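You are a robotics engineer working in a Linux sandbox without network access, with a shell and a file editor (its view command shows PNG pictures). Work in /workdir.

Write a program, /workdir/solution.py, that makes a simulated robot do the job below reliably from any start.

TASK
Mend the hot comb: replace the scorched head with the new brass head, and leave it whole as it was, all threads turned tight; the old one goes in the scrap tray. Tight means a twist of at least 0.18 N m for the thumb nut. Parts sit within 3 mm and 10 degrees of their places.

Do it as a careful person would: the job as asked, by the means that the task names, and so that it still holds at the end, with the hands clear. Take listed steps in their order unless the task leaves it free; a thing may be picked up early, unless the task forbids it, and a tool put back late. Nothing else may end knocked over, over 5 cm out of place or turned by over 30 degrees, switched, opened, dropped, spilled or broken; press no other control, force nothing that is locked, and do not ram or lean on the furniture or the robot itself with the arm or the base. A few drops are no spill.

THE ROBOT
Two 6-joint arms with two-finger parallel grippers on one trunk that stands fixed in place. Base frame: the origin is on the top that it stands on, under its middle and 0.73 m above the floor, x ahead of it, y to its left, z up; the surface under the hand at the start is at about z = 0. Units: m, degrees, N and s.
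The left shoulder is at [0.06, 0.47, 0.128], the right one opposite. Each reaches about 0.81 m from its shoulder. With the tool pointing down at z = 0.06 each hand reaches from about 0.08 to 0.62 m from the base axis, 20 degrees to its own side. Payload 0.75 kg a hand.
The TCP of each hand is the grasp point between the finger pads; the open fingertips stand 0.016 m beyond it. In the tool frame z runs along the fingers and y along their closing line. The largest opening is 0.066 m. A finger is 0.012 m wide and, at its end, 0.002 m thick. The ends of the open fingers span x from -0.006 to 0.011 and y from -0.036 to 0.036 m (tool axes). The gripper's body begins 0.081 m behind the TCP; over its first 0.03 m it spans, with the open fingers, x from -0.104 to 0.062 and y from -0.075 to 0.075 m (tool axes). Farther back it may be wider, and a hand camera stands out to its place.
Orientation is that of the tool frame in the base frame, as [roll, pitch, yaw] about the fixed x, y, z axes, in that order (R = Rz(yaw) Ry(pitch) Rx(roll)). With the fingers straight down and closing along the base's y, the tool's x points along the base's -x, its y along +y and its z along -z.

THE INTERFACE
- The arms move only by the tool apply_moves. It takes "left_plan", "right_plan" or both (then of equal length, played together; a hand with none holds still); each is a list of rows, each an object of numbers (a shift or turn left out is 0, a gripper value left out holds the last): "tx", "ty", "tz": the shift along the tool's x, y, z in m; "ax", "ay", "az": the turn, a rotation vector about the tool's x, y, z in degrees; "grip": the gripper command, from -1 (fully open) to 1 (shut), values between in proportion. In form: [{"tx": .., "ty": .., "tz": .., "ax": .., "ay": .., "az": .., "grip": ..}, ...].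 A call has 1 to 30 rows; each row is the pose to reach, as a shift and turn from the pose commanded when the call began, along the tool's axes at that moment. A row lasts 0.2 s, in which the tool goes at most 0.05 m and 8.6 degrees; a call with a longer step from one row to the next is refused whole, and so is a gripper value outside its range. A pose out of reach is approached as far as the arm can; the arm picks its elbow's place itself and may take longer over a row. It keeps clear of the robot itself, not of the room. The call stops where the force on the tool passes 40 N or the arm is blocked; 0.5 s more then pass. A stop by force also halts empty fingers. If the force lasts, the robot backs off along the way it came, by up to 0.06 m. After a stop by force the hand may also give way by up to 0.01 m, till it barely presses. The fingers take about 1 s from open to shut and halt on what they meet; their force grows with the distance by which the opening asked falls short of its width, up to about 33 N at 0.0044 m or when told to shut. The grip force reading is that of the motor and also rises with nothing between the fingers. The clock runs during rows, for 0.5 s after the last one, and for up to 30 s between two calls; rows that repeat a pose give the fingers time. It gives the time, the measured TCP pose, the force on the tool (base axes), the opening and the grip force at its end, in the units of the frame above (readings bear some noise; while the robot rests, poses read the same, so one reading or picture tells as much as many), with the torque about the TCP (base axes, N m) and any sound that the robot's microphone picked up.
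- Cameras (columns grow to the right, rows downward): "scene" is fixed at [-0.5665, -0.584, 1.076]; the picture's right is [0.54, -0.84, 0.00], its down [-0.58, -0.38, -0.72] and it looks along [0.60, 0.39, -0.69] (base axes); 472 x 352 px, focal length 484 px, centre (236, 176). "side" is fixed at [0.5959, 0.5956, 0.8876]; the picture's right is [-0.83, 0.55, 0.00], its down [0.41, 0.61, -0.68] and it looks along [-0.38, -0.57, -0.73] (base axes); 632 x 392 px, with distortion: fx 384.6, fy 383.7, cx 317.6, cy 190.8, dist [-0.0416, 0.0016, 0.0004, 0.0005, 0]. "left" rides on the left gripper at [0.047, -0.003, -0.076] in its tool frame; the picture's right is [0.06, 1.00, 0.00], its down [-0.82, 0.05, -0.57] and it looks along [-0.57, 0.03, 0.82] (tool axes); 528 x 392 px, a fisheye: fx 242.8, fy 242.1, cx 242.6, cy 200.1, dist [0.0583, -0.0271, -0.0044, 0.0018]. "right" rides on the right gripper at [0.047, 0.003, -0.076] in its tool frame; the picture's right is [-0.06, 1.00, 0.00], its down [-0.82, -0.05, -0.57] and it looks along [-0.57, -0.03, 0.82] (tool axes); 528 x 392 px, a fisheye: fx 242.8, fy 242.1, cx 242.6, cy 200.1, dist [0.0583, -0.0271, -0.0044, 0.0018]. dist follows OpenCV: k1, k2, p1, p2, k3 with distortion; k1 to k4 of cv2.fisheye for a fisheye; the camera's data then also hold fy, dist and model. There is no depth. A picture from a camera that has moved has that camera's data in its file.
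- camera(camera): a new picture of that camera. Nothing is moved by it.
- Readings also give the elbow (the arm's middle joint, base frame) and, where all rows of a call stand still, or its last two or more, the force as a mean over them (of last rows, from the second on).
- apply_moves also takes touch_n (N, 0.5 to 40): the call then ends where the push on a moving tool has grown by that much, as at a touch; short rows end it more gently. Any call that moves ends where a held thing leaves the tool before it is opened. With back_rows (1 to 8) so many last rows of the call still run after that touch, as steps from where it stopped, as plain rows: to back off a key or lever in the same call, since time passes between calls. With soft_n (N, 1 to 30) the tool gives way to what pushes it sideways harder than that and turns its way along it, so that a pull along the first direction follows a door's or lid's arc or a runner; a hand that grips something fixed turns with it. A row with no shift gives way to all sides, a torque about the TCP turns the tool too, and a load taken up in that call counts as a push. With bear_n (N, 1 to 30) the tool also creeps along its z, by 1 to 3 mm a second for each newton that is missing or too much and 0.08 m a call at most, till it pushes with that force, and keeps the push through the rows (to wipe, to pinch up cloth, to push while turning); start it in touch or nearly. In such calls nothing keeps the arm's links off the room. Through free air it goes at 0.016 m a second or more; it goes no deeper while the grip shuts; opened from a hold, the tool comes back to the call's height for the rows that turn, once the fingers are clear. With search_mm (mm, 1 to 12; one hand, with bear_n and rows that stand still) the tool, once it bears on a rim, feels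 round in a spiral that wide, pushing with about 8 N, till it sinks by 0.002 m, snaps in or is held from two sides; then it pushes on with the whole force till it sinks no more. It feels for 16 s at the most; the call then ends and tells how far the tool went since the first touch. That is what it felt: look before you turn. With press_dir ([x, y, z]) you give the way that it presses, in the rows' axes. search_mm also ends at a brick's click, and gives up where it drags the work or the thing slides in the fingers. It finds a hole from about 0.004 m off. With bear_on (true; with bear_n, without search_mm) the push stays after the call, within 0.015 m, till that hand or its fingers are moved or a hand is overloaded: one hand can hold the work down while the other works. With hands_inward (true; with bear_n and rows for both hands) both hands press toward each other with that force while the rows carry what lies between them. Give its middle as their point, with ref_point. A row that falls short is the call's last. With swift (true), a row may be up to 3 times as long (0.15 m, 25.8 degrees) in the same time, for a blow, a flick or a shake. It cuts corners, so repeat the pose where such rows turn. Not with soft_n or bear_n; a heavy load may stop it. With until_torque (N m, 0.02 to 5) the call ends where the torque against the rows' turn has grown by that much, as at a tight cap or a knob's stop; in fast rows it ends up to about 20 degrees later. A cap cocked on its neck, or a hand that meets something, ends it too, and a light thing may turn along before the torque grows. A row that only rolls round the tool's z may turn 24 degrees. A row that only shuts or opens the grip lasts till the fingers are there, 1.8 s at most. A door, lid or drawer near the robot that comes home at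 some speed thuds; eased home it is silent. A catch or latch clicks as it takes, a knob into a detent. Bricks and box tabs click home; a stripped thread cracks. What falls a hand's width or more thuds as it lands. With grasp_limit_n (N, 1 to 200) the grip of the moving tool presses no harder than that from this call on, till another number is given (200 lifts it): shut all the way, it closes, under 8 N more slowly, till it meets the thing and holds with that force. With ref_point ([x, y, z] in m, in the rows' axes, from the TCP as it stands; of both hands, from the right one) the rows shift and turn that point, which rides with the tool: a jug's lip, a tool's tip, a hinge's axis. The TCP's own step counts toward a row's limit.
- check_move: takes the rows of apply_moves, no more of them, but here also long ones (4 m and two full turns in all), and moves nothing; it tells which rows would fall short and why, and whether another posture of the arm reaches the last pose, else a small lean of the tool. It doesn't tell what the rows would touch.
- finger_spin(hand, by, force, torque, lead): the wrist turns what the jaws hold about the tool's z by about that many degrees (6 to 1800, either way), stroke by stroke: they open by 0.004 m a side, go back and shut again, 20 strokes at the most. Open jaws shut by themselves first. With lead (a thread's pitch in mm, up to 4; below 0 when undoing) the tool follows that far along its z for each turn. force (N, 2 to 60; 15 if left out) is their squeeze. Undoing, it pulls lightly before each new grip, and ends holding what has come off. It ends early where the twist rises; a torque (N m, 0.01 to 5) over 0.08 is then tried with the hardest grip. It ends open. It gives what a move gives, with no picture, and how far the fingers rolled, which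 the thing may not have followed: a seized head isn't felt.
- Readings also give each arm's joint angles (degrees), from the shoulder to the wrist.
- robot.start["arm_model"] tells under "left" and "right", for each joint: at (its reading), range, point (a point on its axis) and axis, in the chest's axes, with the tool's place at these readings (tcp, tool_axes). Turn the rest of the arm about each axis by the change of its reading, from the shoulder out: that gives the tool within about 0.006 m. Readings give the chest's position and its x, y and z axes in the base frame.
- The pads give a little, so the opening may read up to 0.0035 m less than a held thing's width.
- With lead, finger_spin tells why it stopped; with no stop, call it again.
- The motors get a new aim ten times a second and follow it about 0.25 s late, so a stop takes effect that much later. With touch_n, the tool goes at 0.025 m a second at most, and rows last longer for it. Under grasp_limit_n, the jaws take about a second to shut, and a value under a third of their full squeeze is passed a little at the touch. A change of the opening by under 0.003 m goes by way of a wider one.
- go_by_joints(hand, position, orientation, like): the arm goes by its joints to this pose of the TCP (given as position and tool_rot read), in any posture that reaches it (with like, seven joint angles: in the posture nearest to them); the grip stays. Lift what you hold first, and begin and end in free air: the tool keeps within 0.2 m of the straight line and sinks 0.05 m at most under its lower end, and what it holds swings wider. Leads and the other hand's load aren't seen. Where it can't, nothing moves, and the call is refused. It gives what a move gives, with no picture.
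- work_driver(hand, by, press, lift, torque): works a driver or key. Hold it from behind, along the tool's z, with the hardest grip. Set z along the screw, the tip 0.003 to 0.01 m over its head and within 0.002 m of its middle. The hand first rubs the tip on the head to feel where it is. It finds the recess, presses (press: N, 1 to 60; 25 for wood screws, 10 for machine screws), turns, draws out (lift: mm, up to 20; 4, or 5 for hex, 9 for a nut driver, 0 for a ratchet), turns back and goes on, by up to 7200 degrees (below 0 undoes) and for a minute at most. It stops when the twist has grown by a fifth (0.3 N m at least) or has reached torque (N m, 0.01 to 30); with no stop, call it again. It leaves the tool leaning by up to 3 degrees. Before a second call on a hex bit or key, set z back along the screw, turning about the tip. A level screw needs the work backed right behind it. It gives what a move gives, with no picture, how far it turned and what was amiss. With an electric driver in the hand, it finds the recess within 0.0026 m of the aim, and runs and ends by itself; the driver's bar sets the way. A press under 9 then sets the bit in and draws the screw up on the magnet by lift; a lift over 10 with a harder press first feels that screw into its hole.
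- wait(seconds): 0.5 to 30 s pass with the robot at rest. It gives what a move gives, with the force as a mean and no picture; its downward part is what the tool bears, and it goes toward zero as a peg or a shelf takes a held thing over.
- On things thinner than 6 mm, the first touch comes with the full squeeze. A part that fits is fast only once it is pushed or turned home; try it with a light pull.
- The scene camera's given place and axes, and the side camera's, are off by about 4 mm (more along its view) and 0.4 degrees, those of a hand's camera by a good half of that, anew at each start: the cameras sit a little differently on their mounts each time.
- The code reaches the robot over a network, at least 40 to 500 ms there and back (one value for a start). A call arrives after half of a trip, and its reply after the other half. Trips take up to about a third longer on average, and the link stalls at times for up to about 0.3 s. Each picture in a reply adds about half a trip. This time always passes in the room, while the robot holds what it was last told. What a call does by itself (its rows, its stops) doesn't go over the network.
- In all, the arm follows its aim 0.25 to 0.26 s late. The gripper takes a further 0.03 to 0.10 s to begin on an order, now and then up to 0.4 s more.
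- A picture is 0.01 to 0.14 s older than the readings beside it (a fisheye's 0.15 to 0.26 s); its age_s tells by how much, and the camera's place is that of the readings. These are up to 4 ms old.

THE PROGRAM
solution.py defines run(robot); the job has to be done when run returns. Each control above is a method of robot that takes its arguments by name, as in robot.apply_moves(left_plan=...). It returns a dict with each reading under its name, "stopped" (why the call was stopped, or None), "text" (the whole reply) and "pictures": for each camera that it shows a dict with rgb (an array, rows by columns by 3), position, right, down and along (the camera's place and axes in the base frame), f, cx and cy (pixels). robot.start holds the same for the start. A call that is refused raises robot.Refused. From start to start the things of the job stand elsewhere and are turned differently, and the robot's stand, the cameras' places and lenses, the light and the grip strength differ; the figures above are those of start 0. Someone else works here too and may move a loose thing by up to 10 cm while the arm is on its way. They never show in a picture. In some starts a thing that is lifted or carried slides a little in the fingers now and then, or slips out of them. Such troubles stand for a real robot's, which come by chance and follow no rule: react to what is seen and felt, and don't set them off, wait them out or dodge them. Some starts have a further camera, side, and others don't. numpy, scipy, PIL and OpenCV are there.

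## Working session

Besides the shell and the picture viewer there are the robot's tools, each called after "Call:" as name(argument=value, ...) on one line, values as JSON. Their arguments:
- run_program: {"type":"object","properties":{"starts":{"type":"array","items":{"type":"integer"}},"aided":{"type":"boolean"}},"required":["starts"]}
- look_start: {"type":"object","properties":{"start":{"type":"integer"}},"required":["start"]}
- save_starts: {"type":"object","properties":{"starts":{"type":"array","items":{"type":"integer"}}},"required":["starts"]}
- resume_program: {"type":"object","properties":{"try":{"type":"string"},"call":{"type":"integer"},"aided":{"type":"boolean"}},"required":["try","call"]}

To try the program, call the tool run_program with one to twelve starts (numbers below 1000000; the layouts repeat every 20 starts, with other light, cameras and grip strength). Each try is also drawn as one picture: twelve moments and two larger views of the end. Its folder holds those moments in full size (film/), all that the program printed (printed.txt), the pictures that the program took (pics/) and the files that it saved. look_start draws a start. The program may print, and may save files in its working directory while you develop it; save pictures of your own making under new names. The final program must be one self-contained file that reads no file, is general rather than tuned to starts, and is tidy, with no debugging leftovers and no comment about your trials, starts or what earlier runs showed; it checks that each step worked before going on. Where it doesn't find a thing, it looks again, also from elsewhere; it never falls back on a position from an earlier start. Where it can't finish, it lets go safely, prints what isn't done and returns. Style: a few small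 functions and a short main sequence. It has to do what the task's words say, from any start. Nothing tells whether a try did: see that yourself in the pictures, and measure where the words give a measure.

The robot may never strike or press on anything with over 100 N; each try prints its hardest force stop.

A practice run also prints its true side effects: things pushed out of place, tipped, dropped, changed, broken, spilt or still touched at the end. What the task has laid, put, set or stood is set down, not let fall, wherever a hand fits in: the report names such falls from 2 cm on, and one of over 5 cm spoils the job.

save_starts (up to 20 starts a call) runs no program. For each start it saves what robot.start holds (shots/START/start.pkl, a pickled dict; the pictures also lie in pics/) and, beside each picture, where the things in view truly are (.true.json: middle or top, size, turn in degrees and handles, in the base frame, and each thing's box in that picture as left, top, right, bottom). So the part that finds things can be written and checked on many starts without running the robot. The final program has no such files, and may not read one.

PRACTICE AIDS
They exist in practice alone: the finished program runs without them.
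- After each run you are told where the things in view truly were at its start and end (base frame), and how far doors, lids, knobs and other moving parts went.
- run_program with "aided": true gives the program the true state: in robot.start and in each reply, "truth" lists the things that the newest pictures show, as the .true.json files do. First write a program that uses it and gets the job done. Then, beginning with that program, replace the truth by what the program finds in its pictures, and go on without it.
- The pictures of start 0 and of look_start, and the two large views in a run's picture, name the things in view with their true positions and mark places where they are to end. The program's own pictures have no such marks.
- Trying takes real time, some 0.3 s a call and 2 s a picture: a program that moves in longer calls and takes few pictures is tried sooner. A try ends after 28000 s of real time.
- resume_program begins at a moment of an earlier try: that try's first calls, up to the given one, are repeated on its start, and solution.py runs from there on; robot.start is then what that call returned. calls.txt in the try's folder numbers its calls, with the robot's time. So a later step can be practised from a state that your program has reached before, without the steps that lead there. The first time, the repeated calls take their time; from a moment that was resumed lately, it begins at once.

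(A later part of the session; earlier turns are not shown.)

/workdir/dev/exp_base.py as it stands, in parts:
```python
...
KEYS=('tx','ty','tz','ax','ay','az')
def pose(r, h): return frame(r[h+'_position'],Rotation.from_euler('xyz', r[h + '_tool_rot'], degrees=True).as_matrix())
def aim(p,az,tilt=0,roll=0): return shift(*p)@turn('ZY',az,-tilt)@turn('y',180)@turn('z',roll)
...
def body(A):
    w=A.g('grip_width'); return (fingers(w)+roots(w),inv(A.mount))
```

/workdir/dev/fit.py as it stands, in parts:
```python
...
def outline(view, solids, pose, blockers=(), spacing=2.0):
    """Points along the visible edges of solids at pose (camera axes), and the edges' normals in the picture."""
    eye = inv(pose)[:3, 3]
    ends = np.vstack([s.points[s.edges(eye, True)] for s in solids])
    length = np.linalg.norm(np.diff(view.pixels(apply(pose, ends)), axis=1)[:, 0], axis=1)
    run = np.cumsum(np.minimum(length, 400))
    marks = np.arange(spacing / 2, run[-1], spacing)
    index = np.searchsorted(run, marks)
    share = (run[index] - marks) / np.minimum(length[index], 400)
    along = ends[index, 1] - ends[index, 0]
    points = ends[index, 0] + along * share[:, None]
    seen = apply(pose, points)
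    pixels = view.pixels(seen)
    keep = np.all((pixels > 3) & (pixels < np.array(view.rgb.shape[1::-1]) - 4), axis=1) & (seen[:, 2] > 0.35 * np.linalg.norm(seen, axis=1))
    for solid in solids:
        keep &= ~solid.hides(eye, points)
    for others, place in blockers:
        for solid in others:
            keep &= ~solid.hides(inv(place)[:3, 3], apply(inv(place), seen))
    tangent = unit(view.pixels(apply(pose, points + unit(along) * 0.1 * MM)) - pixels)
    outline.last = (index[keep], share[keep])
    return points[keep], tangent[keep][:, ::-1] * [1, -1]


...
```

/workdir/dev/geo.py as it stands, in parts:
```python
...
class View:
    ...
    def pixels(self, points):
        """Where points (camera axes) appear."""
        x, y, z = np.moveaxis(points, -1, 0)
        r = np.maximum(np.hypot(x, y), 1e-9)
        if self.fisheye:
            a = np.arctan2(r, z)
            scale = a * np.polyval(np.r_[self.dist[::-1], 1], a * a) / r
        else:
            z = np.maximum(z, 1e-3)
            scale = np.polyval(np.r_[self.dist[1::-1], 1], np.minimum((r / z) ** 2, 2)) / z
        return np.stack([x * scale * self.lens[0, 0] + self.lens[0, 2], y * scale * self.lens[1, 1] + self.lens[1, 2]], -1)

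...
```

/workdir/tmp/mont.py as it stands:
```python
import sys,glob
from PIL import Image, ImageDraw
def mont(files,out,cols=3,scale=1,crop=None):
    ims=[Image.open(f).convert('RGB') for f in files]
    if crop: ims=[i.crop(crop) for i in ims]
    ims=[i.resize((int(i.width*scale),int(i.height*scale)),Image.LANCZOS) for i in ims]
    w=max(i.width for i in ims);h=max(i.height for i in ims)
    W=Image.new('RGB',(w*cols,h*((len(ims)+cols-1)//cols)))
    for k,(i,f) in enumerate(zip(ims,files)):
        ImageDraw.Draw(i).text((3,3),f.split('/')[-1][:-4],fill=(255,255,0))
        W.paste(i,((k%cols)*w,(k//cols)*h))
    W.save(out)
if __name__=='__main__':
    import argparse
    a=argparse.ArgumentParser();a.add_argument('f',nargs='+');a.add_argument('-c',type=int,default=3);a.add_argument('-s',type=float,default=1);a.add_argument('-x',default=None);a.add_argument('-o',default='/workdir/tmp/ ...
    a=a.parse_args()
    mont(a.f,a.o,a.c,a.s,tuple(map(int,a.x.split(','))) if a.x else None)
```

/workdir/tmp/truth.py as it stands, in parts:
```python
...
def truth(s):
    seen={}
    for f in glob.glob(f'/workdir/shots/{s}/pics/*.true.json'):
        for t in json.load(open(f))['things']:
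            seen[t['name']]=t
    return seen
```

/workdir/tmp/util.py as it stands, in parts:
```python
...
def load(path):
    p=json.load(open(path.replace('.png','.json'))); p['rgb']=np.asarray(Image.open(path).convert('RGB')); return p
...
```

```bash
cd /workdir; cat > dev/p1_geo.py <<'EOF'
"""Replaces the scorched head of the hot comb with the brass one. Lengths are in mm, angles in degrees, poses are 4 x 4."""
from itertools import product

import cv2
import numpy as np
from scipy import ndimage
from scipy.spatial import ConvexHull
from scipy.spatial.transform import Rotation

# ---------------------------------------------------------------- geometry

inv = np.linalg.inv
norm = np.linalg.norm


def shift(x=0.0, y=0.0, z=0.0):
    pose = np.zeros(np.broadcast(x, y, z).shape + (4, 4)) + np.eye(4)
    pose[..., 0, 3], pose[..., 1, 3], pose[..., 2, 3] = x, y, z
    return pose


def turn(axis, degrees):
    i, j = {'x': (1, 2), 'y': (2, 0), 'z': (0, 1)}[axis]
    pose = np.zeros(np.shape(degrees) + (4, 4)) + np.eye(4)
    pose[..., i, i] = pose[..., j, j] = np.cos(np.radians(degrees))
    pose[..., j, i] = np.sin(np.radians(degrees))
    pose[..., i, j] = -pose[..., j, i]
    return pose


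def frame(position, rotation):
    pose = shift(*position)
    pose[:3, :3] = rotation
    return pose


def nudge(step):
    """The pose that a step (shift and rotation vector) leads to."""
    return frame(step[:3], Rotation.from_rotvec(np.radians(step[3:])).as_matrix())


def step_of(pose):
    return np.r_[pose[:3, 3], Rotation.from_matrix(pose[:3, :3]).as_rotvec(degrees=True)]


def adjoint(pose):
    """Carries a small step in the axes of pose over to the outer axes."""
    axes = pose[:3, :3]
    return np.block([[axes, np.radians(np.cross(pose[:3, 3], axes.T).T)], [np.zeros((3, 3)), axes]])


def apply(pose, points):
    return np.asarray(points) @ np.swapaxes(pose[..., :3, :3], -1, -2) + (pose[:3, 3] if pose.ndim == 2 else pose[..., None, :3, 3])


def unit(v):
    return v / np.maximum(norm(v, axis=-1, keepdims=True), 1e-12)


def bearing(y, x):
    return np.degrees(np.arctan2(y, x))


def aim(heading, lean):
    """Tool axes: fingers down, then leant so that they and the camera point toward heading."""
    return turn('z', heading) @ turn('y', 180 - np.asarray(lean))


class Solid:
    """A convex body, from its corner points."""

    def __init__(self, points):
        self.points = np.asarray(points, float)
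        hull = ConvexHull(self.points)
        face, corner = np.nonzero(hull.neighbors > np.arange(len(hull.neighbors))[:, None])
        sides = hull.equations[np.c_[face, hull.neighbors[face, corner]]]
        bend = np.sum(sides[:, 0, :3] * sides[:, 1, :3], axis=1)
        keep = bend < 0.99999
        self.ends = np.c_[hull.simplices[face, (corner + 1) % 3], hull.simplices[face, (corner + 2) % 3]][keep]
        self.sides, self.sharp = sides[keep], bend[keep] < 0.5
        self.planes = np.unique(hull.equations.round(5), axis=0)

    def edges(self, eye):
        """End points of the outline and of the sharp edges that face the eye."""
        facing = self.sides @ np.r_[eye, 1] > 0
        return self.points[self.ends[(facing[:, 0] != facing[:, 1]) | (self.sharp & facing.all(axis=1))]]

    def holds(self, points):
        return (points @ self.planes[:, :3].T + self.planes[:, 3]).max(axis=1) < 0

    def hides(self, eye, points):
        """Whether the sight lines from the eye to the points pass through this body."""
        gap = self.planes @ np.r_[eye, 1] + 0.3
        rate = (points - eye) @ self.planes[:, :3].T
        at = -gap / np.where(np.abs(rate) < 1e-9, 1e-9, rate)
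        return np.where(rate < 0, at, 0).max(axis=1) < np.where(rate >= 0, at, 1).min(axis=1)


def lathe(*profile):
    angles = np.radians(np.arange(0, 360, 10))
    return Solid([(r * np.cos(a), r * np.sin(a), z) for r, z in profile for a in angles])


def prism(half_outline, z0, z1):
    return Solid([(x, side * y, z) for x, y in half_outline for side in (1, -1) for z in (z0, z1)])


def raised(solids, z):
    return [Solid(solid.points + (0, 0, z)) for solid in solids]


EOF
cat > dev/p2_fit.py <<'EOF'
# ---------------------------------------------------------------- pictures

class View:
    """A picture of a hand's fisheye camera."""

    def __init__(self, picture):
        self.rgb = np.asarray(picture['rgb'])
        axes = Rotation.from_matrix(np.c_[picture['right'], picture['down'], picture['along']]).as_matrix()
        self.read = frame(1000 * np.asarray(picture['position']), axes)
        self.lens = np.array([[picture['f'], 0, picture['cx']], [0, picture.get('fy', picture['f']), picture['cy']], [0, 0, 1]], float)
        self.dist = np.asarray(picture['dist'], float)
        self.image = cv2.GaussianBlur(np.sqrt(self.rgb.astype(np.float32) + 8), (0, 0), 0.6)

    def pixels(self, points):
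        """Where points (camera axes) appear."""
        r = np.maximum(norm(points[..., :2], axis=-1, keepdims=True), 1e-9)
        angle = np.minimum(np.arctan2(r, points[..., 2:]), 1.4)
        return points[..., :2] / r * angle * np.polyval(np.r_[self.dist[::-1], 1], angle ** 2) * np.diag(self.lens)[:2] + self.lens[:2, 2]

    def rays(self, pixels):
        """Sight lines (camera axes) through pixels."""
        flat = cv2.fisheye.undistortPoints(np.asarray(pixels, float).reshape(-1, 1, 2), self.lens, self.dist).reshape(-1, 2)
        return unit(np.c_[flat, np.ones(len(flat))])

    def within(self, pixels):
        inside = np.all((pixels > 3) & (pixels < np.array(self.rgb.shape[1::-1]) - 4), axis=-1)
        return inside & (norm(pixels - self.lens[:2, 2], axis=-1) < 1.08 * self.lens[0, 0])

    def sample(self, pixels):
        pixels = pixels.astype(np.float32)
        return cv2.remap(self.image, pixels[..., 0], pixels[..., 1], cv2.INTER_LINEAR, borderMode=cv2.BORDER_REPLICATE)


def outline(view, solids, pose, blockers=(), spacing=2.0):
    """Points along the visible edges of solids at pose (camera axes), and the edges' normals in the picture."""
    eye = inv(pose)[:3, 3]
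    edges = [solid.edges(eye) for solid in solids]
    owner = np.repeat(np.arange(len(solids)), [len(e) for e in edges])
    ends = np.vstack(edges)
    length = np.minimum(norm(np.diff(view.pixels(apply(pose, ends)), axis=1)[:, 0], axis=1), 400)
    run = np.cumsum(length)
    marks = np.arange(spacing / 2, run[-1], spacing)
    index = np.searchsorted(run, marks)
    along = ends[index, 1] - ends[index, 0]
    points = ends[index, 0] + along * ((run[index] - marks) / length[index])[:, None]
    inward = points + 0.5 * unit(np.array([solid.points.mean(axis=0) for solid in solids])[owner[index]] - points)
    seen = apply(pose, points)
    pixels = view.pixels(seen)
    keep = view.within(pixels)
    for k, solid in enumerate(solids):
        keep &= ~solid.hides(eye, points) & ~(solid.holds(inward) & (owner[index] != k))
    for others, place in blockers:
        for solid in others:
            keep &= ~solid.hides(inv(place)[:3, 3], apply(inv(place), seen))
    tangent = unit(view.pixels(apply(pose, points + unit(along) * 0.1)) - pixels)
    return points[keep], tangent[keep][:, ::-1] * [1, -1]


def nearest_edges(view, pixels, normals, reach):
    """Offset along each normal to the likeliest edge within reach (px), how distinct it is, and which side is brighter."""
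    steps = np.arange(-reach - 1.5, reach + 1.51, 0.5)
    line = pixels[:, None] + normals[:, None] * steps[:, None]
    across = normals[:, None, ::-1] * [1, -1]
    profile = sum(view.sample(line + k * across) for k in (-1, 0, 1)) / 3
    change = profile[:, 4:] - profile[:, :-4]
    slope = norm(change, axis=2)
    before, here, after = slope[:, :-2], slope[:, 1:-1], slope[:, 2:]
    steps = steps[3:-3]
    merit = here / (here + 1.5) * ((here >= before) & (here > after)) * np.exp(-(steps / reach) ** 2)
    best = np.arange(len(pixels)), merit.argmax(axis=1)
    fine = 0.25 * (before[best] - after[best]) / np.minimum(before[best] - 2 * here[best] + after[best], -1e-6)
    distinct = np.clip((here[best] - 0.35) / 1.2, 0, 1) * (merit[best] > 0)
    return steps[best[1]] + np.clip(fine, -0.25, 0.25), distinct, np.tanh(change[:, 1:-1][best].sum(axis=1) / 8)


def refine(view, solids, guess, root, blockers=(), start=None, reaches=(7, 5, 4, 3, 2.5, 2, 2)):
    """Fits guess @ nudge(root @ x) to the picture's edges, with x expected near 0, give or take 1.

    Returns the share of the outline that the picture confirms, the pose, x and its covariance."""
    x = np.zeros(7)
    if start is not None:
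        x[:6] = np.linalg.solve(root, step_of(inv(guess) @ start))
    for reach in reaches:
        pose = guess @ nudge(root @ x[:6])
        points, normals = outline(view, solids, pose, blockers)
        if len(points) < 12:
            return 0.0, guess, np.zeros(6), np.eye(6)
        pixels = view.pixels(apply(pose, points))
        offset, distinct, brighter = nearest_edges(view, pixels, normals, reach)
        moved = np.array([view.pixels(apply(guess @ nudge(root @ (x[:6] + d)), points)) for d in np.eye(6) * 1e-3])
        bloom = 0.3 * brighter
        jacobian = np.c_[np.sum((moved - pixels) * normals, axis=2).T / 1e-3, bloom]
        offset, step = offset - bloom * x[6], np.zeros(7)
        for scale in (reach / 2, reach / 3, reach / 4):
            weight = distinct / (1 + ((offset - jacobian @ step) / scale) ** 2) ** 2 / (2.5 * scale) ** 2
            cov = inv(jacobian.T * weight @ jacobian + np.eye(7))
            step = cov @ (jacobian.T * weight @ offset - x)
        x = x + step
    return np.mean(distinct * np.exp(-(offset - jacobian @ step) ** 2)), guess @ nudge(root @ x[:6]), x[:6], cov[:6, :6]


EOF
cat > dev/harness.py <<'EOF'
import pickle, sys, traceback, os
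class Done(BaseException): pass
class Refused(Exception): pass
class Tape:
    """wraps the robot: records; optionally replays `upto` calls of an older tape first"""
    def __init__(s, robot=None, old=None, upto=None):
        s.robot=robot; s.Refused=robot.Refused if robot else Refused
        s.old=pickle.load(open(old,'rb')) if old else []
        if upto is not None:
            keep=[];n=0
            for e in s.old:
                if e[0]!='start' and not isinstance(e[2],str):
                    n+=1
                    if n>upto: break
                keep.append(e)
            s.old=keep
        s.start=s.old[0][2] if old else robot.start
        s.tape=[('start',None,s.start)]; s.truth={}; s.note(s.start)
    def note(s,r):
        for t in r.get('truth') or []: s.truth[t['name']]=dict(t,at=len(s.tape)-1)
    @property
    def n(s): return len(s.tape)-1
    def __getattr__(s,name):
        if name[0]=='_': raise AttributeError(name)
        def call(**kw):
            i=len(s.tape)
            if i<len(s.old):
                e=s.old[i]
                if e[0]!=name: print('REPLAY MISMATCH at',i,e[0],name); raise Done()
                r=e[2]
            elif s.robot is None: raise Done()
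            else:
                try: r=getattr(s.robot,name)(**kw)
                except s.Refused as e: r=str(e)
            s.tape.append((name,kw,r))
            if isinstance(r,str): raise s.Refused(r)
            s.note(r); return r
        return call
    def save(s): pickle.dump(s.tape,open('tape.pkl','wb'))
def taped(fn,robot,old=None,upto=None):
    t=Tape(robot,old,upto)
    try: fn(t)
    except Done: print('tape ended at',t.n)
    finally:
        if robot: t.save()
    return t
EOF
cat > dev/build.py <<'EOF'
import glob
open('/workdir/dev/sol.py','w').write(''.join(open(f).read() for f in sorted(glob.glob('/workdir/dev/p[0-9]_*.py'))))
EOF
cat > solution.py <<'EOF'
import sys; sys.path.insert(0,'/workdir/dev')
from sol import *
from harness import taped
KEYS=('tx','ty','tz','ax','ay','az')
def pose(r,h): return frame(1000*np.array(r[h+'_position']),Rotation.from_euler('xyz', r[h + '_tool_rot'], degrees=True).as_matrix())
def main(robot):
    r=robot.start
    def go(r,T):
        x={h:step_of(inv(pose(r,h))@T[h]) for h in T}
        n=int(max(max(np.ceil(norm(v[:3])/45),np.ceil(norm(v[3:])/8)) for v in x.values()))
        return robot.apply_moves(**{h+'_plan':[dict(zip(KEYS,map(float,v*[.001,.001,.001,1,1,1]*min(1,(i+1)/n)))) for i in range(n+1)] for h,v in x.items()})
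    for x,y,z,az,t in [(320,230,350,130,20),(250,370,350,100,15),(170,250,350,35,20)]:
        r=go(r,{h:shift(x,s*y,z)@aim(-s*az,t) for h,s in (('left',1),('right',-1))})
        for h in ('right','left'): robot.camera(camera=h)
def run(robot): taped(main,robot)
EOF
python dev/build.py
```

```text
(no output)
```

Call:
run_program(starts=[20,21,22,23,24,25,26,27,28,29], aided=true)

```text
start 20: the program ran to its end; ended at 11 s after 9 calls; force stops 0; side effects: none; picture: runs/012_start20/film.png
truly, at the start (base frame, m): brass head middle [0.076, -0.257, 0.007], turned -7.0 degrees; heat guard middle [0.173, -0.027, 0.213], turned -100.0 degrees; thumb nut middle [0.175, -0.015, 0.229], turned -100.0 degrees; scorched head middle [0.173, -0.028, 0.171], turned -100.0 degrees; scrap top [0.23, 0.23, 0.004], turned -100.0 degrees; black hair swatch middle [0.191, 0.41, 0.009], turned 176.0 degrees; leaflet middle [0.422, 0.185, 0.133], turned -105.0 degrees; scrap tray middle [0.23, 0.23, 0.013], turned -100.0 degrees
truly, at the end (base frame, m): brass head middle [0.076, -0.257, 0.007], turned -7.0 degrees; heat guard middle [0.173, -0.027, 0.213], turned -100.0 degrees; thumb nut middle [0.175, -0.015, 0.229], turned -100.0 degrees; scorched head middle [0.173, -0.028, 0.171], turned -100.0 degrees; scrap top [0.23, 0.23, 0.004], turned -100.0 degrees; scrap tray middle [0.23, 0.23, 0.013], turned -100.0 degrees; leaflet middle [0.422, 0.185, 0.133], turned -105.0 degrees; peg block middle [0.079, -0.14, 0.017], turned -121.0 degrees; black hair swatch middle [0.191, 0.41, 0.009], turned 176.0 degrees

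start 21: the program ran to its end; ended at 13 s after 9 calls; force stops 0; side effects: none; picture: runs/012_start21/film.png
truly, at the start (base frame, m): brass head middle [0.174, 0.033, 0.036], turned 121.0 degrees; heat guard middle [0.138, -0.063, 0.213], turned -100.0 degrees; thumb nut middle [0.14, -0.05, 0.229], turned -100.0 degrees; scorched head middle [0.138, -0.063, 0.171], turned -100.0 degrees; scrap top [0.195, 0.194, 0.004], turned -100.0 degrees; black hair swatch middle [0.156, 0.374, 0.009], turned 176.0 degrees; leaflet middle [0.429, 0.19, 0.133], turned -82.0 degrees; scrap tray middle [0.195, 0.194, 0.013], turned -100.0 degrees; peg block middle [0.106, -0.237, 0.017], turned -100.0 degrees
truly, at the end (base frame, m): brass head middle [0.174, 0.033, 0.036], turned 121.0 degrees; heat guard middle [0.138, -0.063, 0.213], turned -100.0 degrees; thumb nut middle [0.14, -0.05, 0.229], turned -100.0 degrees; scorched head middle [0.138, -0.063, 0.171], turned -100.0 degrees; scrap top [0.195, 0.194, 0.004], turned -100.0 degrees; scrap tray middle [0.195, 0.194, 0.013], turned -100.0 degrees; peg block middle [0.106, -0.237, 0.017], turned -100.0 degrees; black hair swatch middle [0.156, 0.374, 0.009], turned 176.0 degrees; leaflet middle [0.429, 0.19, 0.133], turned -82.0 degrees

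start 22: the program ran to its end; ended at 10 s after 9 calls; force stops 0; side effects: none; picture: runs/012_start22/film.png
truly, at the start (base frame, m): brass head middle [0.082, -0.077, 0.036], turned -106.0 degrees; heat guard middle [0.138, -0.133, 0.213], turned -100.0 degrees; thumb nut middle [0.14, -0.121, 0.229], turned -100.0 degrees; scorched head middle [0.138, -0.134, 0.171], turned -100.0 degrees; scrap top [0.195, 0.124, 0.004], turned -100.0 degrees; black hair swatch middle [0.156, 0.303, 0.009], turned 176.0 degrees; peg block middle [0.106, -0.308, 0.017], turned -100.0 degrees; leaflet middle [0.443, 0.12, 0.133], turned -112.0 degrees
truly, at the end (base frame, m): brass head middle [0.082, -0.077, 0.036], turned -106.0 degrees; heat guard middle [0.138, -0.133, 0.213], turned -100.0 degrees; thumb nut middle [0.14, -0.121, 0.229], turned -100.0 degrees; scorched head middle [0.138, -0.134, 0.171], turned -100.0 degrees; scrap top [0.195, 0.124, 0.004], turned -100.0 degrees; black hair swatch middle [0.156, 0.303, 0.009], turned 176.0 degrees; peg block middle [0.106, -0.308, 0.017], turned -100.0 degrees; scrap tray middle [0.195, 0.124, 0.013], turned -100.0 degrees; leaflet middle [0.443, 0.12, 0.133], turned -112.0 degrees

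start 23: the program ran to its end; ended at 10 s after 9 calls; force stops 0; side effects: none; picture: runs/012_start23/film.png
truly, at the start (base frame, m): brass head middle [0.212, 0.109, 0.036], turned 168.0 degrees; heat guard middle [0.138, 0.079, 0.213], turned -100.0 degrees; thumb nut middle [0.14, 0.091, 0.229], turned -100.0 degrees; scorched head middle [0.138, 0.078, 0.171], turned -100.0 degrees; scrap top [0.194, 0.336, 0.004], turned -100.0 degrees; leaflet middle [0.363, 0.337, 0.133], turned -90.0 degrees; scrap tray middle [0.194, 0.336, 0.013], turned -100.0 degrees; black hair swatch middle [0.156, 0.516, 0.009], turned 176.0 degrees
truly, at the end (base frame, m): brass head middle [0.212, 0.109, 0.036], turned 168.0 degrees; heat guard middle [0.138, 0.079, 0.213], turned -100.0 degrees; thumb nut middle [0.14, 0.091, 0.229], turned -100.0 degrees; scorched head middle [0.138, 0.078, 0.171], turned -100.0 degrees; scrap top [0.194, 0.336, 0.004], turned -100.0 degrees; leaflet middle [0.363, 0.337, 0.133], turned -90.0 degrees; scrap tray middle [0.194, 0.336, 0.013], turned -100.0 degrees; peg block middle [0.106, -0.095, 0.017], turned -100.0 degrees; black hair swatch middle [0.156, 0.516, 0.009], turned 176.0 degrees

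start 24: the program ran to its end; ended at 11 s after 9 calls; force stops 0; side effects: none; picture: runs/012_start24/film.png
truly, at the start (base frame, m): brass head middle [0.294, -0.08, 0.036], turned 100.0 degrees; heat guard middle [0.244, -0.027, 0.213], turned -100.0 degrees; thumb nut middle [0.246, -0.015, 0.229], turned -100.0 degrees; scorched head middle [0.244, -0.028, 0.171], turned -100.0 degrees; scrap top [0.301, 0.23, 0.004], turned -100.0 degrees; black hair swatch middle [0.262, 0.41, 0.009], turned 176.0 degrees; scrap tray middle [0.301, 0.23, 0.013], turned -100.0 degrees; leaflet middle [0.529, 0.211, 0.133], turned -89.0 degrees; peg block middle [0.212, -0.201, 0.017], turned -100.0 degrees
truly, at the end (base frame, m): brass head middle [0.294, -0.08, 0.036], turned 100.0 degrees; heat guard middle [0.244, -0.027, 0.213], turned -100.0 degrees; thumb nut middle [0.246, -0.015, 0.229], turned -100.0 degrees; scorched head middle [0.244, -0.028, 0.171], turned -100.0 degrees; scrap top [0.301, 0.23, 0.004], turned -100.0 degrees; peg block middle [0.212, -0.201, 0.017], turned -100.0 degrees; scrap tray middle [0.301, 0.23, 0.013], turned -100.0 degrees; black hair swatch middle [0.262, 0.41, 0.009], turned 176.0 degrees; leaflet middle [0.529, 0.211, 0.133], turned -89.0 degrees

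start 25: the program ran to its end; ended at 10 s after 9 calls; force stops 0; side effects: none; picture: runs/012_start25/film.png
truly, at the start (base frame, m): brass head middle [0.3, -0.158, 0.007], turned 165.0 degrees; heat guard middle [0.244, -0.098, 0.213], turned -100.0 degrees; thumb nut middle [0.246, -0.085, 0.229], turned -100.0 degrees; scorched head middle [0.244, -0.099, 0.171], turned -100.0 degrees; scrap top [0.301, 0.159, 0.004], turned -100.0 degrees; black hair swatch middle [0.262, 0.339, 0.009], turned 176.0 degrees; peg block middle [0.212, -0.272, 0.017], turned -100.0 degrees; scrap tray middle [0.301, 0.159, 0.013], turned -100.0 degrees; leaflet middle [0.499, 0.143, 0.133], turned -104.0 degrees
truly, at the end (base frame, m): brass head middle [0.3, -0.158, 0.007], turned 165.0 degrees; heat guard middle [0.244, -0.098, 0.213], turned -100.0 degrees; thumb nut middle [0.246, -0.085, 0.229], turned -100.0 degrees; scorched head middle [0.244, -0.099, 0.171], turned -100.0 degrees; scrap top [0.301, 0.159, 0.004], turned -100.0 degrees; peg block middle [0.212, -0.272, 0.017], turned -100.0 degrees; black hair swatch middle [0.262, 0.339, 0.009], turned 176.0 degrees; scrap tray middle [0.301, 0.159, 0.013], turned -100.0 degrees; leaflet middle [0.499, 0.143, 0.133], turned -104.0 degrees

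start 26: the program ran to its end; ended at 11 s after 9 calls; force stops 0; side effects: none; picture: runs/012_start26/film.png
truly, at the start (base frame, m): brass head middle [0.362, -0.064, 0.036], turned 76.0 degrees; heat guard middle [0.314, -0.027, 0.213], turned -100.0 degrees; thumb nut middle [0.317, -0.015, 0.229], turned -100.0 degrees; scorched head middle [0.314, -0.028, 0.171], turned -100.0 degrees; scrap top [0.372, 0.23, 0.004], turned -100.0 degrees; black hair swatch middle [0.333, 0.41, 0.009], turned 176.0 degrees; scrap tray middle [0.372, 0.23, 0.013], turned -100.0 degrees; peg block middle [0.283, -0.201, 0.017], turned -100.0 degrees
truly, at the end (base frame, m): brass head middle [0.362, -0.064, 0.036], turned 76.0 degrees; heat guard middle [0.314, -0.027, 0.213], turned -100.0 degrees; thumb nut middle [0.317, -0.015, 0.229], turned -100.0 degrees; scorched head middle [0.314, -0.028, 0.171], turned -100.0 degrees; scrap top [0.372, 0.23, 0.004], turned -100.0 degrees; peg block middle [0.283, -0.201, 0.017], turned -100.0 degrees; scrap tray middle [0.372, 0.23, 0.013], turned -100.0 degrees; black hair swatch middle [0.333, 0.41, 0.009], turned 176.0 degrees

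start 27: the program ran to its end; ended at 13 s after 9 calls; force stops 0; side effects: none; picture: runs/012_start27/film.png
truly, at the start (base frame, m): brass head middle [0.132, -0.204, 0.036], turned -149.0 degrees; heat guard middle [0.244, -0.098, 0.213], turned -100.0 degrees; thumb nut middle [0.246, -0.085, 0.229], turned -100.0 degrees; scorched head middle [0.244, -0.099, 0.171], turned -100.0 degrees; scrap top [0.301, 0.159, 0.004], turned -100.0 degrees; black hair swatch middle [0.262, 0.339, 0.009], turned 176.0 degrees; peg block middle [0.212, -0.272, 0.017], turned -100.0 degrees; scrap tray middle [0.301, 0.159, 0.013], turned -100.0 degrees
truly, at the end (base frame, m): brass head middle [0.132, -0.204, 0.036], turned -149.0 degrees; heat guard middle [0.244, -0.098, 0.213], turned -100.0 degrees; thumb nut middle [0.246, -0.085, 0.229], turned -100.0 degrees; scorched head middle [0.244, -0.099, 0.171], turned -100.0 degrees; scrap top [0.301, 0.159, 0.004], turned -100.0 degrees; peg block middle [0.212, -0.272, 0.017], turned -100.0 degrees; black hair swatch middle [0.262, 0.339, 0.009], turned 176.0 degrees; scrap tray middle [0.301, 0.159, 0.013], turned -100.0 degrees

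start 28: the program ran to its end; ended at 9 s after 9 calls; force stops 0; side effects: none; picture: runs/012_start28/film.png
truly, at the start (base frame, m): brass head middle [0.197, -0.087, 0.036], turned -121.0 degrees; heat guard middle [0.138, -0.133, 0.213], turned -100.0 degrees; thumb nut middle [0.14, -0.121, 0.229], turned -100.0 degrees; scorched head middle [0.138, -0.134, 0.171], turned -100.0 degrees; scrap top [0.195, 0.124, 0.004], turned -100.0 degrees; black hair swatch middle [0.156, 0.304, 0.009], turned 176.0 degrees; peg block middle [0.106, -0.307, 0.017], turned -100.0 degrees
truly, at the end (base frame, m): brass head middle [0.197, -0.087, 0.036], turned -121.0 degrees; heat guard middle [0.138, -0.133, 0.213], turned -100.0 degrees; thumb nut middle [0.14, -0.121, 0.229], turned -100.0 degrees; scorched head middle [0.138, -0.134, 0.171], turned -100.0 degrees; scrap top [0.195, 0.124, 0.004], turned -100.0 degrees; black hair swatch middle [0.156, 0.304, 0.009], turned 176.0 degrees; peg block middle [0.106, -0.307, 0.017], turned -100.0 degrees; scrap tray middle [0.195, 0.124, 0.013], turned -100.0 degrees; leaflet middle [0.434, 0.082, 0.133], turned -94.0 degrees

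start 29: the program ran to its end; ended at 11 s after 9 calls; force stops 0; side effects: none; picture: runs/012_start29/film.png
truly, at the start (base frame, m): brass head middle [0.482, -0.144, 0.007], turned -129.0 degrees; heat guard middle [0.314, 0.043, 0.213], turned -100.0 degrees; thumb nut middle [0.317, 0.056, 0.229], turned -100.0 degrees; scorched head middle [0.314, 0.043, 0.171], turned -100.0 degrees; scrap top [0.372, 0.3, 0.004], turned -100.0 degrees; black hair swatch middle [0.333, 0.48, 0.009], turned 176.0 degrees; scrap tray middle [0.372, 0.3, 0.013], turned -100.0 degrees; leaflet middle [0.574, 0.263, 0.133], turned -93.0 degrees
truly, at the end (base frame, m): brass head middle [0.482, -0.144, 0.007], turned -129.0 degrees; heat guard middle [0.314, 0.043, 0.213], turned -100.0 degrees; thumb nut middle [0.317, 0.056, 0.229], turned -100.0 degrees; scorched head middle [0.314, 0.043, 0.171], turned -100.0 degrees; scrap top [0.372, 0.3, 0.004], turned -100.0 degrees; scrap tray middle [0.372, 0.3, 0.013], turned -100.0 degrees; black hair swatch middle [0.333, 0.48, 0.009], turned 176.0 degrees; peg block middle [0.397, -0.078, 0.017], turned -126.0 degrees
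```

Call:
run_program(starts=[30,31,32,33,34,35,36,37,38,39])

```text
start 30: the program ran to its end; ended at 12 s after 9 calls; force stops 0; side effects: none; picture: runs/013_start30/film.png
truly, at the start (base frame, m): brass head middle [0.186, -0.182, 0.036], turned -125.0 degrees; heat guard middle [0.138, -0.063, 0.213], turned -100.0 degrees; thumb nut middle [0.14, -0.05, 0.229], turned -100.0 degrees; scorched head middle [0.138, -0.063, 0.171], turned -100.0 degrees; scrap top [0.195, 0.194, 0.004], turned -100.0 degrees; black hair swatch middle [0.156, 0.374, 0.009], turned 176.0 degrees; leaflet middle [0.436, 0.2, 0.133], turned -93.0 degrees; peg block middle [0.243, -0.183, 0.017], turned -83.0 degrees; scrap tray middle [0.195, 0.194, 0.013], turned -100.0 degrees
truly, at the end (base frame, m): brass head middle [0.186, -0.182, 0.036], turned -125.0 degrees; heat guard middle [0.138, -0.063, 0.213], turned -100.0 degrees; thumb nut middle [0.14, -0.05, 0.229], turned -100.0 degrees; scorched head middle [0.138, -0.063, 0.171], turned -100.0 degrees; scrap top [0.195, 0.194, 0.004], turned -100.0 degrees; scrap tray middle [0.195, 0.194, 0.013], turned -100.0 degrees; peg block middle [0.243, -0.183, 0.017], turned -83.0 degrees; black hair swatch middle [0.156, 0.374, 0.009], turned 176.0 degrees; leaflet middle [0.436, 0.2, 0.133], turned -93.0 degrees

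start 31: the program ran to its end; ended at 11 s after 9 calls; force stops 0; side effects: none; picture: runs/013_start31/film.png
truly, at the start (base frame, m): brass head middle [0.142, -0.183, 0.036], turned -136.0 degrees; heat guard middle [0.208, 0.008, 0.213], turned -100.0 degrees; thumb nut middle [0.211, 0.021, 0.229], turned -100.0 degrees; scorched head middle [0.208, 0.007, 0.171], turned -100.0 degrees; scrap top [0.265, 0.265, 0.004], turned -100.0 degrees; black hair swatch middle [0.227, 0.445, 0.009], turned 176.0 degrees; scrap tray middle [0.265, 0.265, 0.013], turned -100.0 degrees; leaflet middle [0.467, 0.177, 0.133], turned -110.0 degrees
truly, at the end (base frame, m): brass head middle [0.142, -0.183, 0.036], turned -136.0 degrees; heat guard middle [0.208, 0.008, 0.213], turned -100.0 degrees; thumb nut middle [0.211, 0.021, 0.229], turned -100.0 degrees; scorched head middle [0.208, 0.007, 0.171], turned -100.0 degrees; scrap top [0.265, 0.265, 0.004], turned -100.0 degrees; scrap tray middle [0.265, 0.265, 0.013], turned -100.0 degrees; peg block middle [0.085, -0.152, 0.017], turned -100.0 degrees; leaflet middle [0.467, 0.177, 0.133], turned -110.0 degrees; black hair swatch middle [0.227, 0.445, 0.009], turned 176.0 degrees

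start 32: the program ran to its end; ended at 11 s after 9 calls; force stops 0; side effects: none; picture: runs/013_start32/film.png
truly, at the start (base frame, m): brass head middle [0.05, -0.312, 0.036], turned 168.0 degrees; heat guard middle [0.173, -0.098, 0.213], turned -100.0 degrees; thumb nut middle [0.175, -0.085, 0.229], turned -100.0 degrees; scorched head middle [0.173, -0.099, 0.171], turned -100.0 degrees; scrap top [0.23, 0.159, 0.004], turned -100.0 degrees; black hair swatch middle [0.191, 0.339, 0.009], turned 176.0 degrees; peg block middle [0.141, -0.272, 0.017], turned -100.0 degrees; leaflet middle [0.456, 0.168, 0.133], turned -101.0 degrees
truly, at the end (base frame, m): brass head middle [0.05, -0.312, 0.036], turned 168.0 degrees; heat guard middle [0.173, -0.098, 0.213], turned -100.0 degrees; thumb nut middle [0.175, -0.085, 0.229], turned -100.0 degrees; scorched head middle [0.173, -0.099, 0.171], turned -100.0 degrees; scrap top [0.23, 0.159, 0.004], turned -100.0 degrees; peg block middle [0.141, -0.272, 0.017], turned -100.0 degrees; black hair swatch middle [0.191, 0.339, 0.009], turned 176.0 degrees; scrap tray middle [0.23, 0.159, 0.013], turned -100.0 degrees; leaflet middle [0.456, 0.168, 0.133], turned -101.0 degrees

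start 33: the program ran to its end; ended at 12 s after 9 calls; force stops 0; side effects: none; picture: runs/013_start33/film.png
truly, at the start (base frame, m): brass head middle [0.189, -0.231, 0.036], turned 80.0 degrees; heat guard middle [0.173, -0.169, 0.213], turned -100.0 degrees; thumb nut middle [0.175, -0.156, 0.229], turned -100.0 degrees; scorched head middle [0.173, -0.169, 0.171], turned -100.0 degrees; scrap top [0.23, 0.088, 0.004], turned -100.0 degrees; black hair swatch middle [0.191, 0.268, 0.009], turned 176.0 degrees; peg block middle [0.141, -0.343, 0.017], turned -100.0 degrees
truly, at the end (base frame, m): brass head middle [0.189, -0.231, 0.036], turned 80.0 degrees; heat guard middle [0.173, -0.169, 0.213], turned -100.0 degrees; thumb nut middle [0.175, -0.156, 0.229], turned -100.0 degrees; scorched head middle [0.173, -0.169, 0.171], turned -100.0 degrees; scrap top [0.23, 0.088, 0.004], turned -100.0 degrees; black hair swatch middle [0.191, 0.268, 0.009], turned 176.0 degrees; peg block middle [0.141, -0.343, 0.017], turned -100.0 degrees; scrap tray middle [0.23, 0.088, 0.013], turned -100.0 degrees; leaflet middle [0.457, 0.046, 0.133], turned -104.0 degrees

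start 34: the program ran to its end; ended at 9 s after 9 calls; force stops 0; side effects: none; picture: runs/013_start34/film.png
truly, at the start (base frame, m): brass head middle [0.257, -0.179, 0.036], turned -146.0 degrees; heat guard middle [0.173, 0.043, 0.213], turned -100.0 degrees; thumb nut middle [0.175, 0.056, 0.229], turned -100.0 degrees; scorched head middle [0.173, 0.043, 0.171], turned -100.0 degrees; scrap top [0.23, 0.3, 0.004], turned -100.0 degrees; black hair swatch middle [0.191, 0.48, 0.009], turned 176.0 degrees; leaflet middle [0.454, 0.269, 0.133], turned -105.0 degrees; scrap tray middle [0.23, 0.3, 0.013], turned -100.0 degrees
truly, at the end (base frame, m): brass head middle [0.257, -0.179, 0.036], turned -146.0 degrees; heat guard middle [0.173, 0.043, 0.213], turned -100.0 degrees; thumb nut middle [0.175, 0.056, 0.229], turned -100.0 degrees; scorched head middle [0.173, 0.043, 0.171], turned -100.0 degrees; scrap top [0.23, 0.3, 0.004], turned -100.0 degrees; scrap tray middle [0.23, 0.3, 0.013], turned -100.0 degrees; leaflet middle [0.454, 0.269, 0.133], turned -105.0 degrees; peg block middle [0.322, -0.137, 0.017], turned -80.0 degrees; black hair swatch middle [0.191, 0.48, 0.009], turned 176.0 degrees

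start 35: the program ran to its end; ended at 9 s after 9 calls; force stops 0; side effects: none; picture: runs/013_start35/film.png
truly, at the start (base frame, m): brass head middle [0.099, -0.092, 0.036], turned -27.0 degrees; heat guard middle [0.173, -0.098, 0.213], turned -100.0 degrees; thumb nut middle [0.175, -0.085, 0.229], turned -100.0 degrees; scorched head middle [0.173, -0.099, 0.171], turned -100.0 degrees; scrap top [0.23, 0.159, 0.004], turned -100.0 degrees; black hair swatch middle [0.191, 0.339, 0.009], turned 176.0 degrees; peg block middle [0.141, -0.272, 0.017], turned -100.0 degrees; leaflet middle [0.451, 0.136, 0.133], turned -89.0 degrees; scrap tray middle [0.23, 0.159, 0.013], turned -100.0 degrees
truly, at the end (base frame, m): brass head middle [0.099, -0.092, 0.036], turned -27.0 degrees; heat guard middle [0.173, -0.098, 0.213], turned -100.0 degrees; thumb nut middle [0.175, -0.085, 0.229], turned -100.0 degrees; scorched head middle [0.173, -0.099, 0.171], turned -100.0 degrees; scrap top [0.23, 0.159, 0.004], turned -100.0 degrees; peg block middle [0.141, -0.272, 0.017], turned -100.0 degrees; black hair swatch middle [0.191, 0.339, 0.009], turned 176.0 degrees; scrap tray middle [0.23, 0.159, 0.013], turned -100.0 degrees; leaflet middle [0.451, 0.136, 0.133], turned -89.0 degrees

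start 36: the program ran to its end; ended at 10 s after 9 calls; force stops 0; side effects: none; picture: runs/013_start36/film.png
truly, at the start (base frame, m): brass head middle [0.126, -0.01, 0.023], turned -119.0 degrees; heat guard middle [0.208, 0.008, 0.213], turned -100.0 degrees; thumb nut middle [0.211, 0.021, 0.229], turned -100.0 degrees; scorched head middle [0.208, 0.007, 0.171], turned -100.0 degrees; scrap top [0.265, 0.265, 0.004], turned -100.0 degrees; black hair swatch middle [0.227, 0.445, 0.009], turned 176.0 degrees; leaflet middle [0.487, 0.251, 0.133], turned -107.0 degrees; scrap tray middle [0.265, 0.265, 0.013], turned -100.0 degrees
truly, at the end (base frame, m): brass head middle [0.126, -0.01, 0.023], turned -119.0 degrees; heat guard middle [0.208, 0.008, 0.213], turned -100.0 degrees; thumb nut middle [0.211, 0.021, 0.229], turned -100.0 degrees; scorched head middle [0.208, 0.007, 0.171], turned -100.0 degrees; scrap top [0.265, 0.265, 0.004], turned -100.0 degrees; scrap tray middle [0.265, 0.265, 0.013], turned -100.0 degrees; peg block middle [0.075, -0.115, 0.017], turned -121.0 degrees; black hair swatch middle [0.227, 0.445, 0.009], turned 176.0 degrees; leaflet middle [0.487, 0.251, 0.133], turned -107.0 degrees

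start 37: the program ran to its end; ended at 10 s after 9 calls; force stops 0; side effects: none; picture: runs/013_start37/film.png
truly, at the start (base frame, m): brass head middle [0.137, -0.082, 0.036], turned 26.0 degrees; heat guard middle [0.208, -0.133, 0.213], turned -100.0 degrees; thumb nut middle [0.211, -0.121, 0.229], turned -100.0 degrees; scorched head middle [0.208, -0.134, 0.171], turned -100.0 degrees; scrap top [0.265, 0.124, 0.004], turned -100.0 degrees; black hair swatch middle [0.227, 0.303, 0.009], turned 176.0 degrees; peg block middle [0.177, -0.308, 0.017], turned -100.0 degrees
truly, at the end (base frame, m): brass head middle [0.137, -0.082, 0.036], turned 26.0 degrees; heat guard middle [0.208, -0.133, 0.213], turned -100.0 degrees; thumb nut middle [0.211, -0.121, 0.229], turned -100.0 degrees; scorched head middle [0.208, -0.134, 0.171], turned -100.0 degrees; scrap top [0.265, 0.124, 0.004], turned -100.0 degrees; peg block middle [0.177, -0.308, 0.017], turned -100.0 degrees; black hair swatch middle [0.227, 0.303, 0.009], turned 176.0 degrees; scrap tray middle [0.265, 0.124, 0.013], turned -100.0 degrees; leaflet middle [0.456, 0.069, 0.133], turned -112.0 degrees

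start 38: the program ran to its end; ended at 11 s after 9 calls; force stops 0; side effects: none; picture: runs/013_start38/film.png
truly, at the start (base frame, m): brass head middle [0.184, 0.012, 0.036], turned 169.0 degrees; heat guard middle [0.208, -0.063, 0.213], turned -100.0 degrees; thumb nut middle [0.211, -0.05, 0.229], turned -100.0 degrees; scorched head middle [0.208, -0.063, 0.171], turned -100.0 degrees; scrap top [0.265, 0.194, 0.004], turned -100.0 degrees; black hair swatch middle [0.227, 0.374, 0.009], turned 176.0 degrees; peg block middle [0.177, -0.237, 0.017], turned -100.0 degrees; scrap tray middle [0.265, 0.194, 0.013], turned -100.0 degrees
truly, at the end (base frame, m): brass head middle [0.184, 0.012, 0.036], turned 169.0 degrees; heat guard middle [0.208, -0.063, 0.213], turned -100.0 degrees; thumb nut middle [0.211, -0.05, 0.229], turned -100.0 degrees; scorched head middle [0.208, -0.063, 0.171], turned -100.0 degrees; scrap top [0.265, 0.194, 0.004], turned -100.0 degrees; peg block middle [0.177, -0.237, 0.017], turned -100.0 degrees; scrap tray middle [0.265, 0.194, 0.013], turned -100.0 degrees; black hair swatch middle [0.227, 0.374, 0.009], turned 176.0 degrees; leaflet middle [0.48, 0.13, 0.133], turned -96.0 degrees

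start 39: the program ran to its end; ended at 11 s after 9 calls; force stops 0; side effects: none; picture: runs/013_start39/film.png
truly, at the start (base frame, m): brass head middle [0.138, -0.131, 0.007], turned 40.0 degrees; heat guard middle [0.314, -0.098, 0.213], turned -100.0 degrees; thumb nut middle [0.317, -0.085, 0.229], turned -100.0 degrees; scorched head middle [0.314, -0.099, 0.171], turned -100.0 degrees; scrap top [0.372, 0.159, 0.004], turned -100.0 degrees; black hair swatch middle [0.333, 0.339, 0.009], turned 176.0 degrees; peg block middle [0.211, -0.236, 0.017], turned -72.0 degrees; scrap tray middle [0.372, 0.159, 0.013], turned -100.0 degrees
truly, at the end (base frame, m): brass head middle [0.138, -0.131, 0.007], turned 40.0 degrees; heat guard middle [0.314, -0.098, 0.213], turned -100.0 degrees; thumb nut middle [0.317, -0.085, 0.229], turned -100.0 degrees; scorched head middle [0.314, -0.099, 0.171], turned -100.0 degrees; scrap top [0.372, 0.159, 0.004], turned -100.0 degrees; peg block middle [0.211, -0.236, 0.017], turned -72.0 degrees; black hair swatch middle [0.333, 0.339, 0.009], turned 176.0 degrees; scrap tray middle [0.372, 0.159, 0.013], turned -100.0 degrees
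```

```bash
cd /workdir; ls runs/012_start21/pics runs/012_start21; python tmp/mont.py $(for s in 21 23 29; do ls runs/012_start$s/pics/*.png | grep -v 000_; done) -c 6 -s .62
```

```text
runs/012_start21:
calls.txt
film
film.png
pics
printed.txt
solution.py
tape.pkl

runs/012_start21/pics:
000_left.json
000_left.png
000_right.json
000_right.png
000_scene.json
000_scene.png
000_side.json
000_side.png
002_right.json
002_right.png
003_left.json
003_left.png
006_right.json
006_right.png
007_left.json
007_left.png
010_right.json
010_right.png
011_left.json
011_left.png
```

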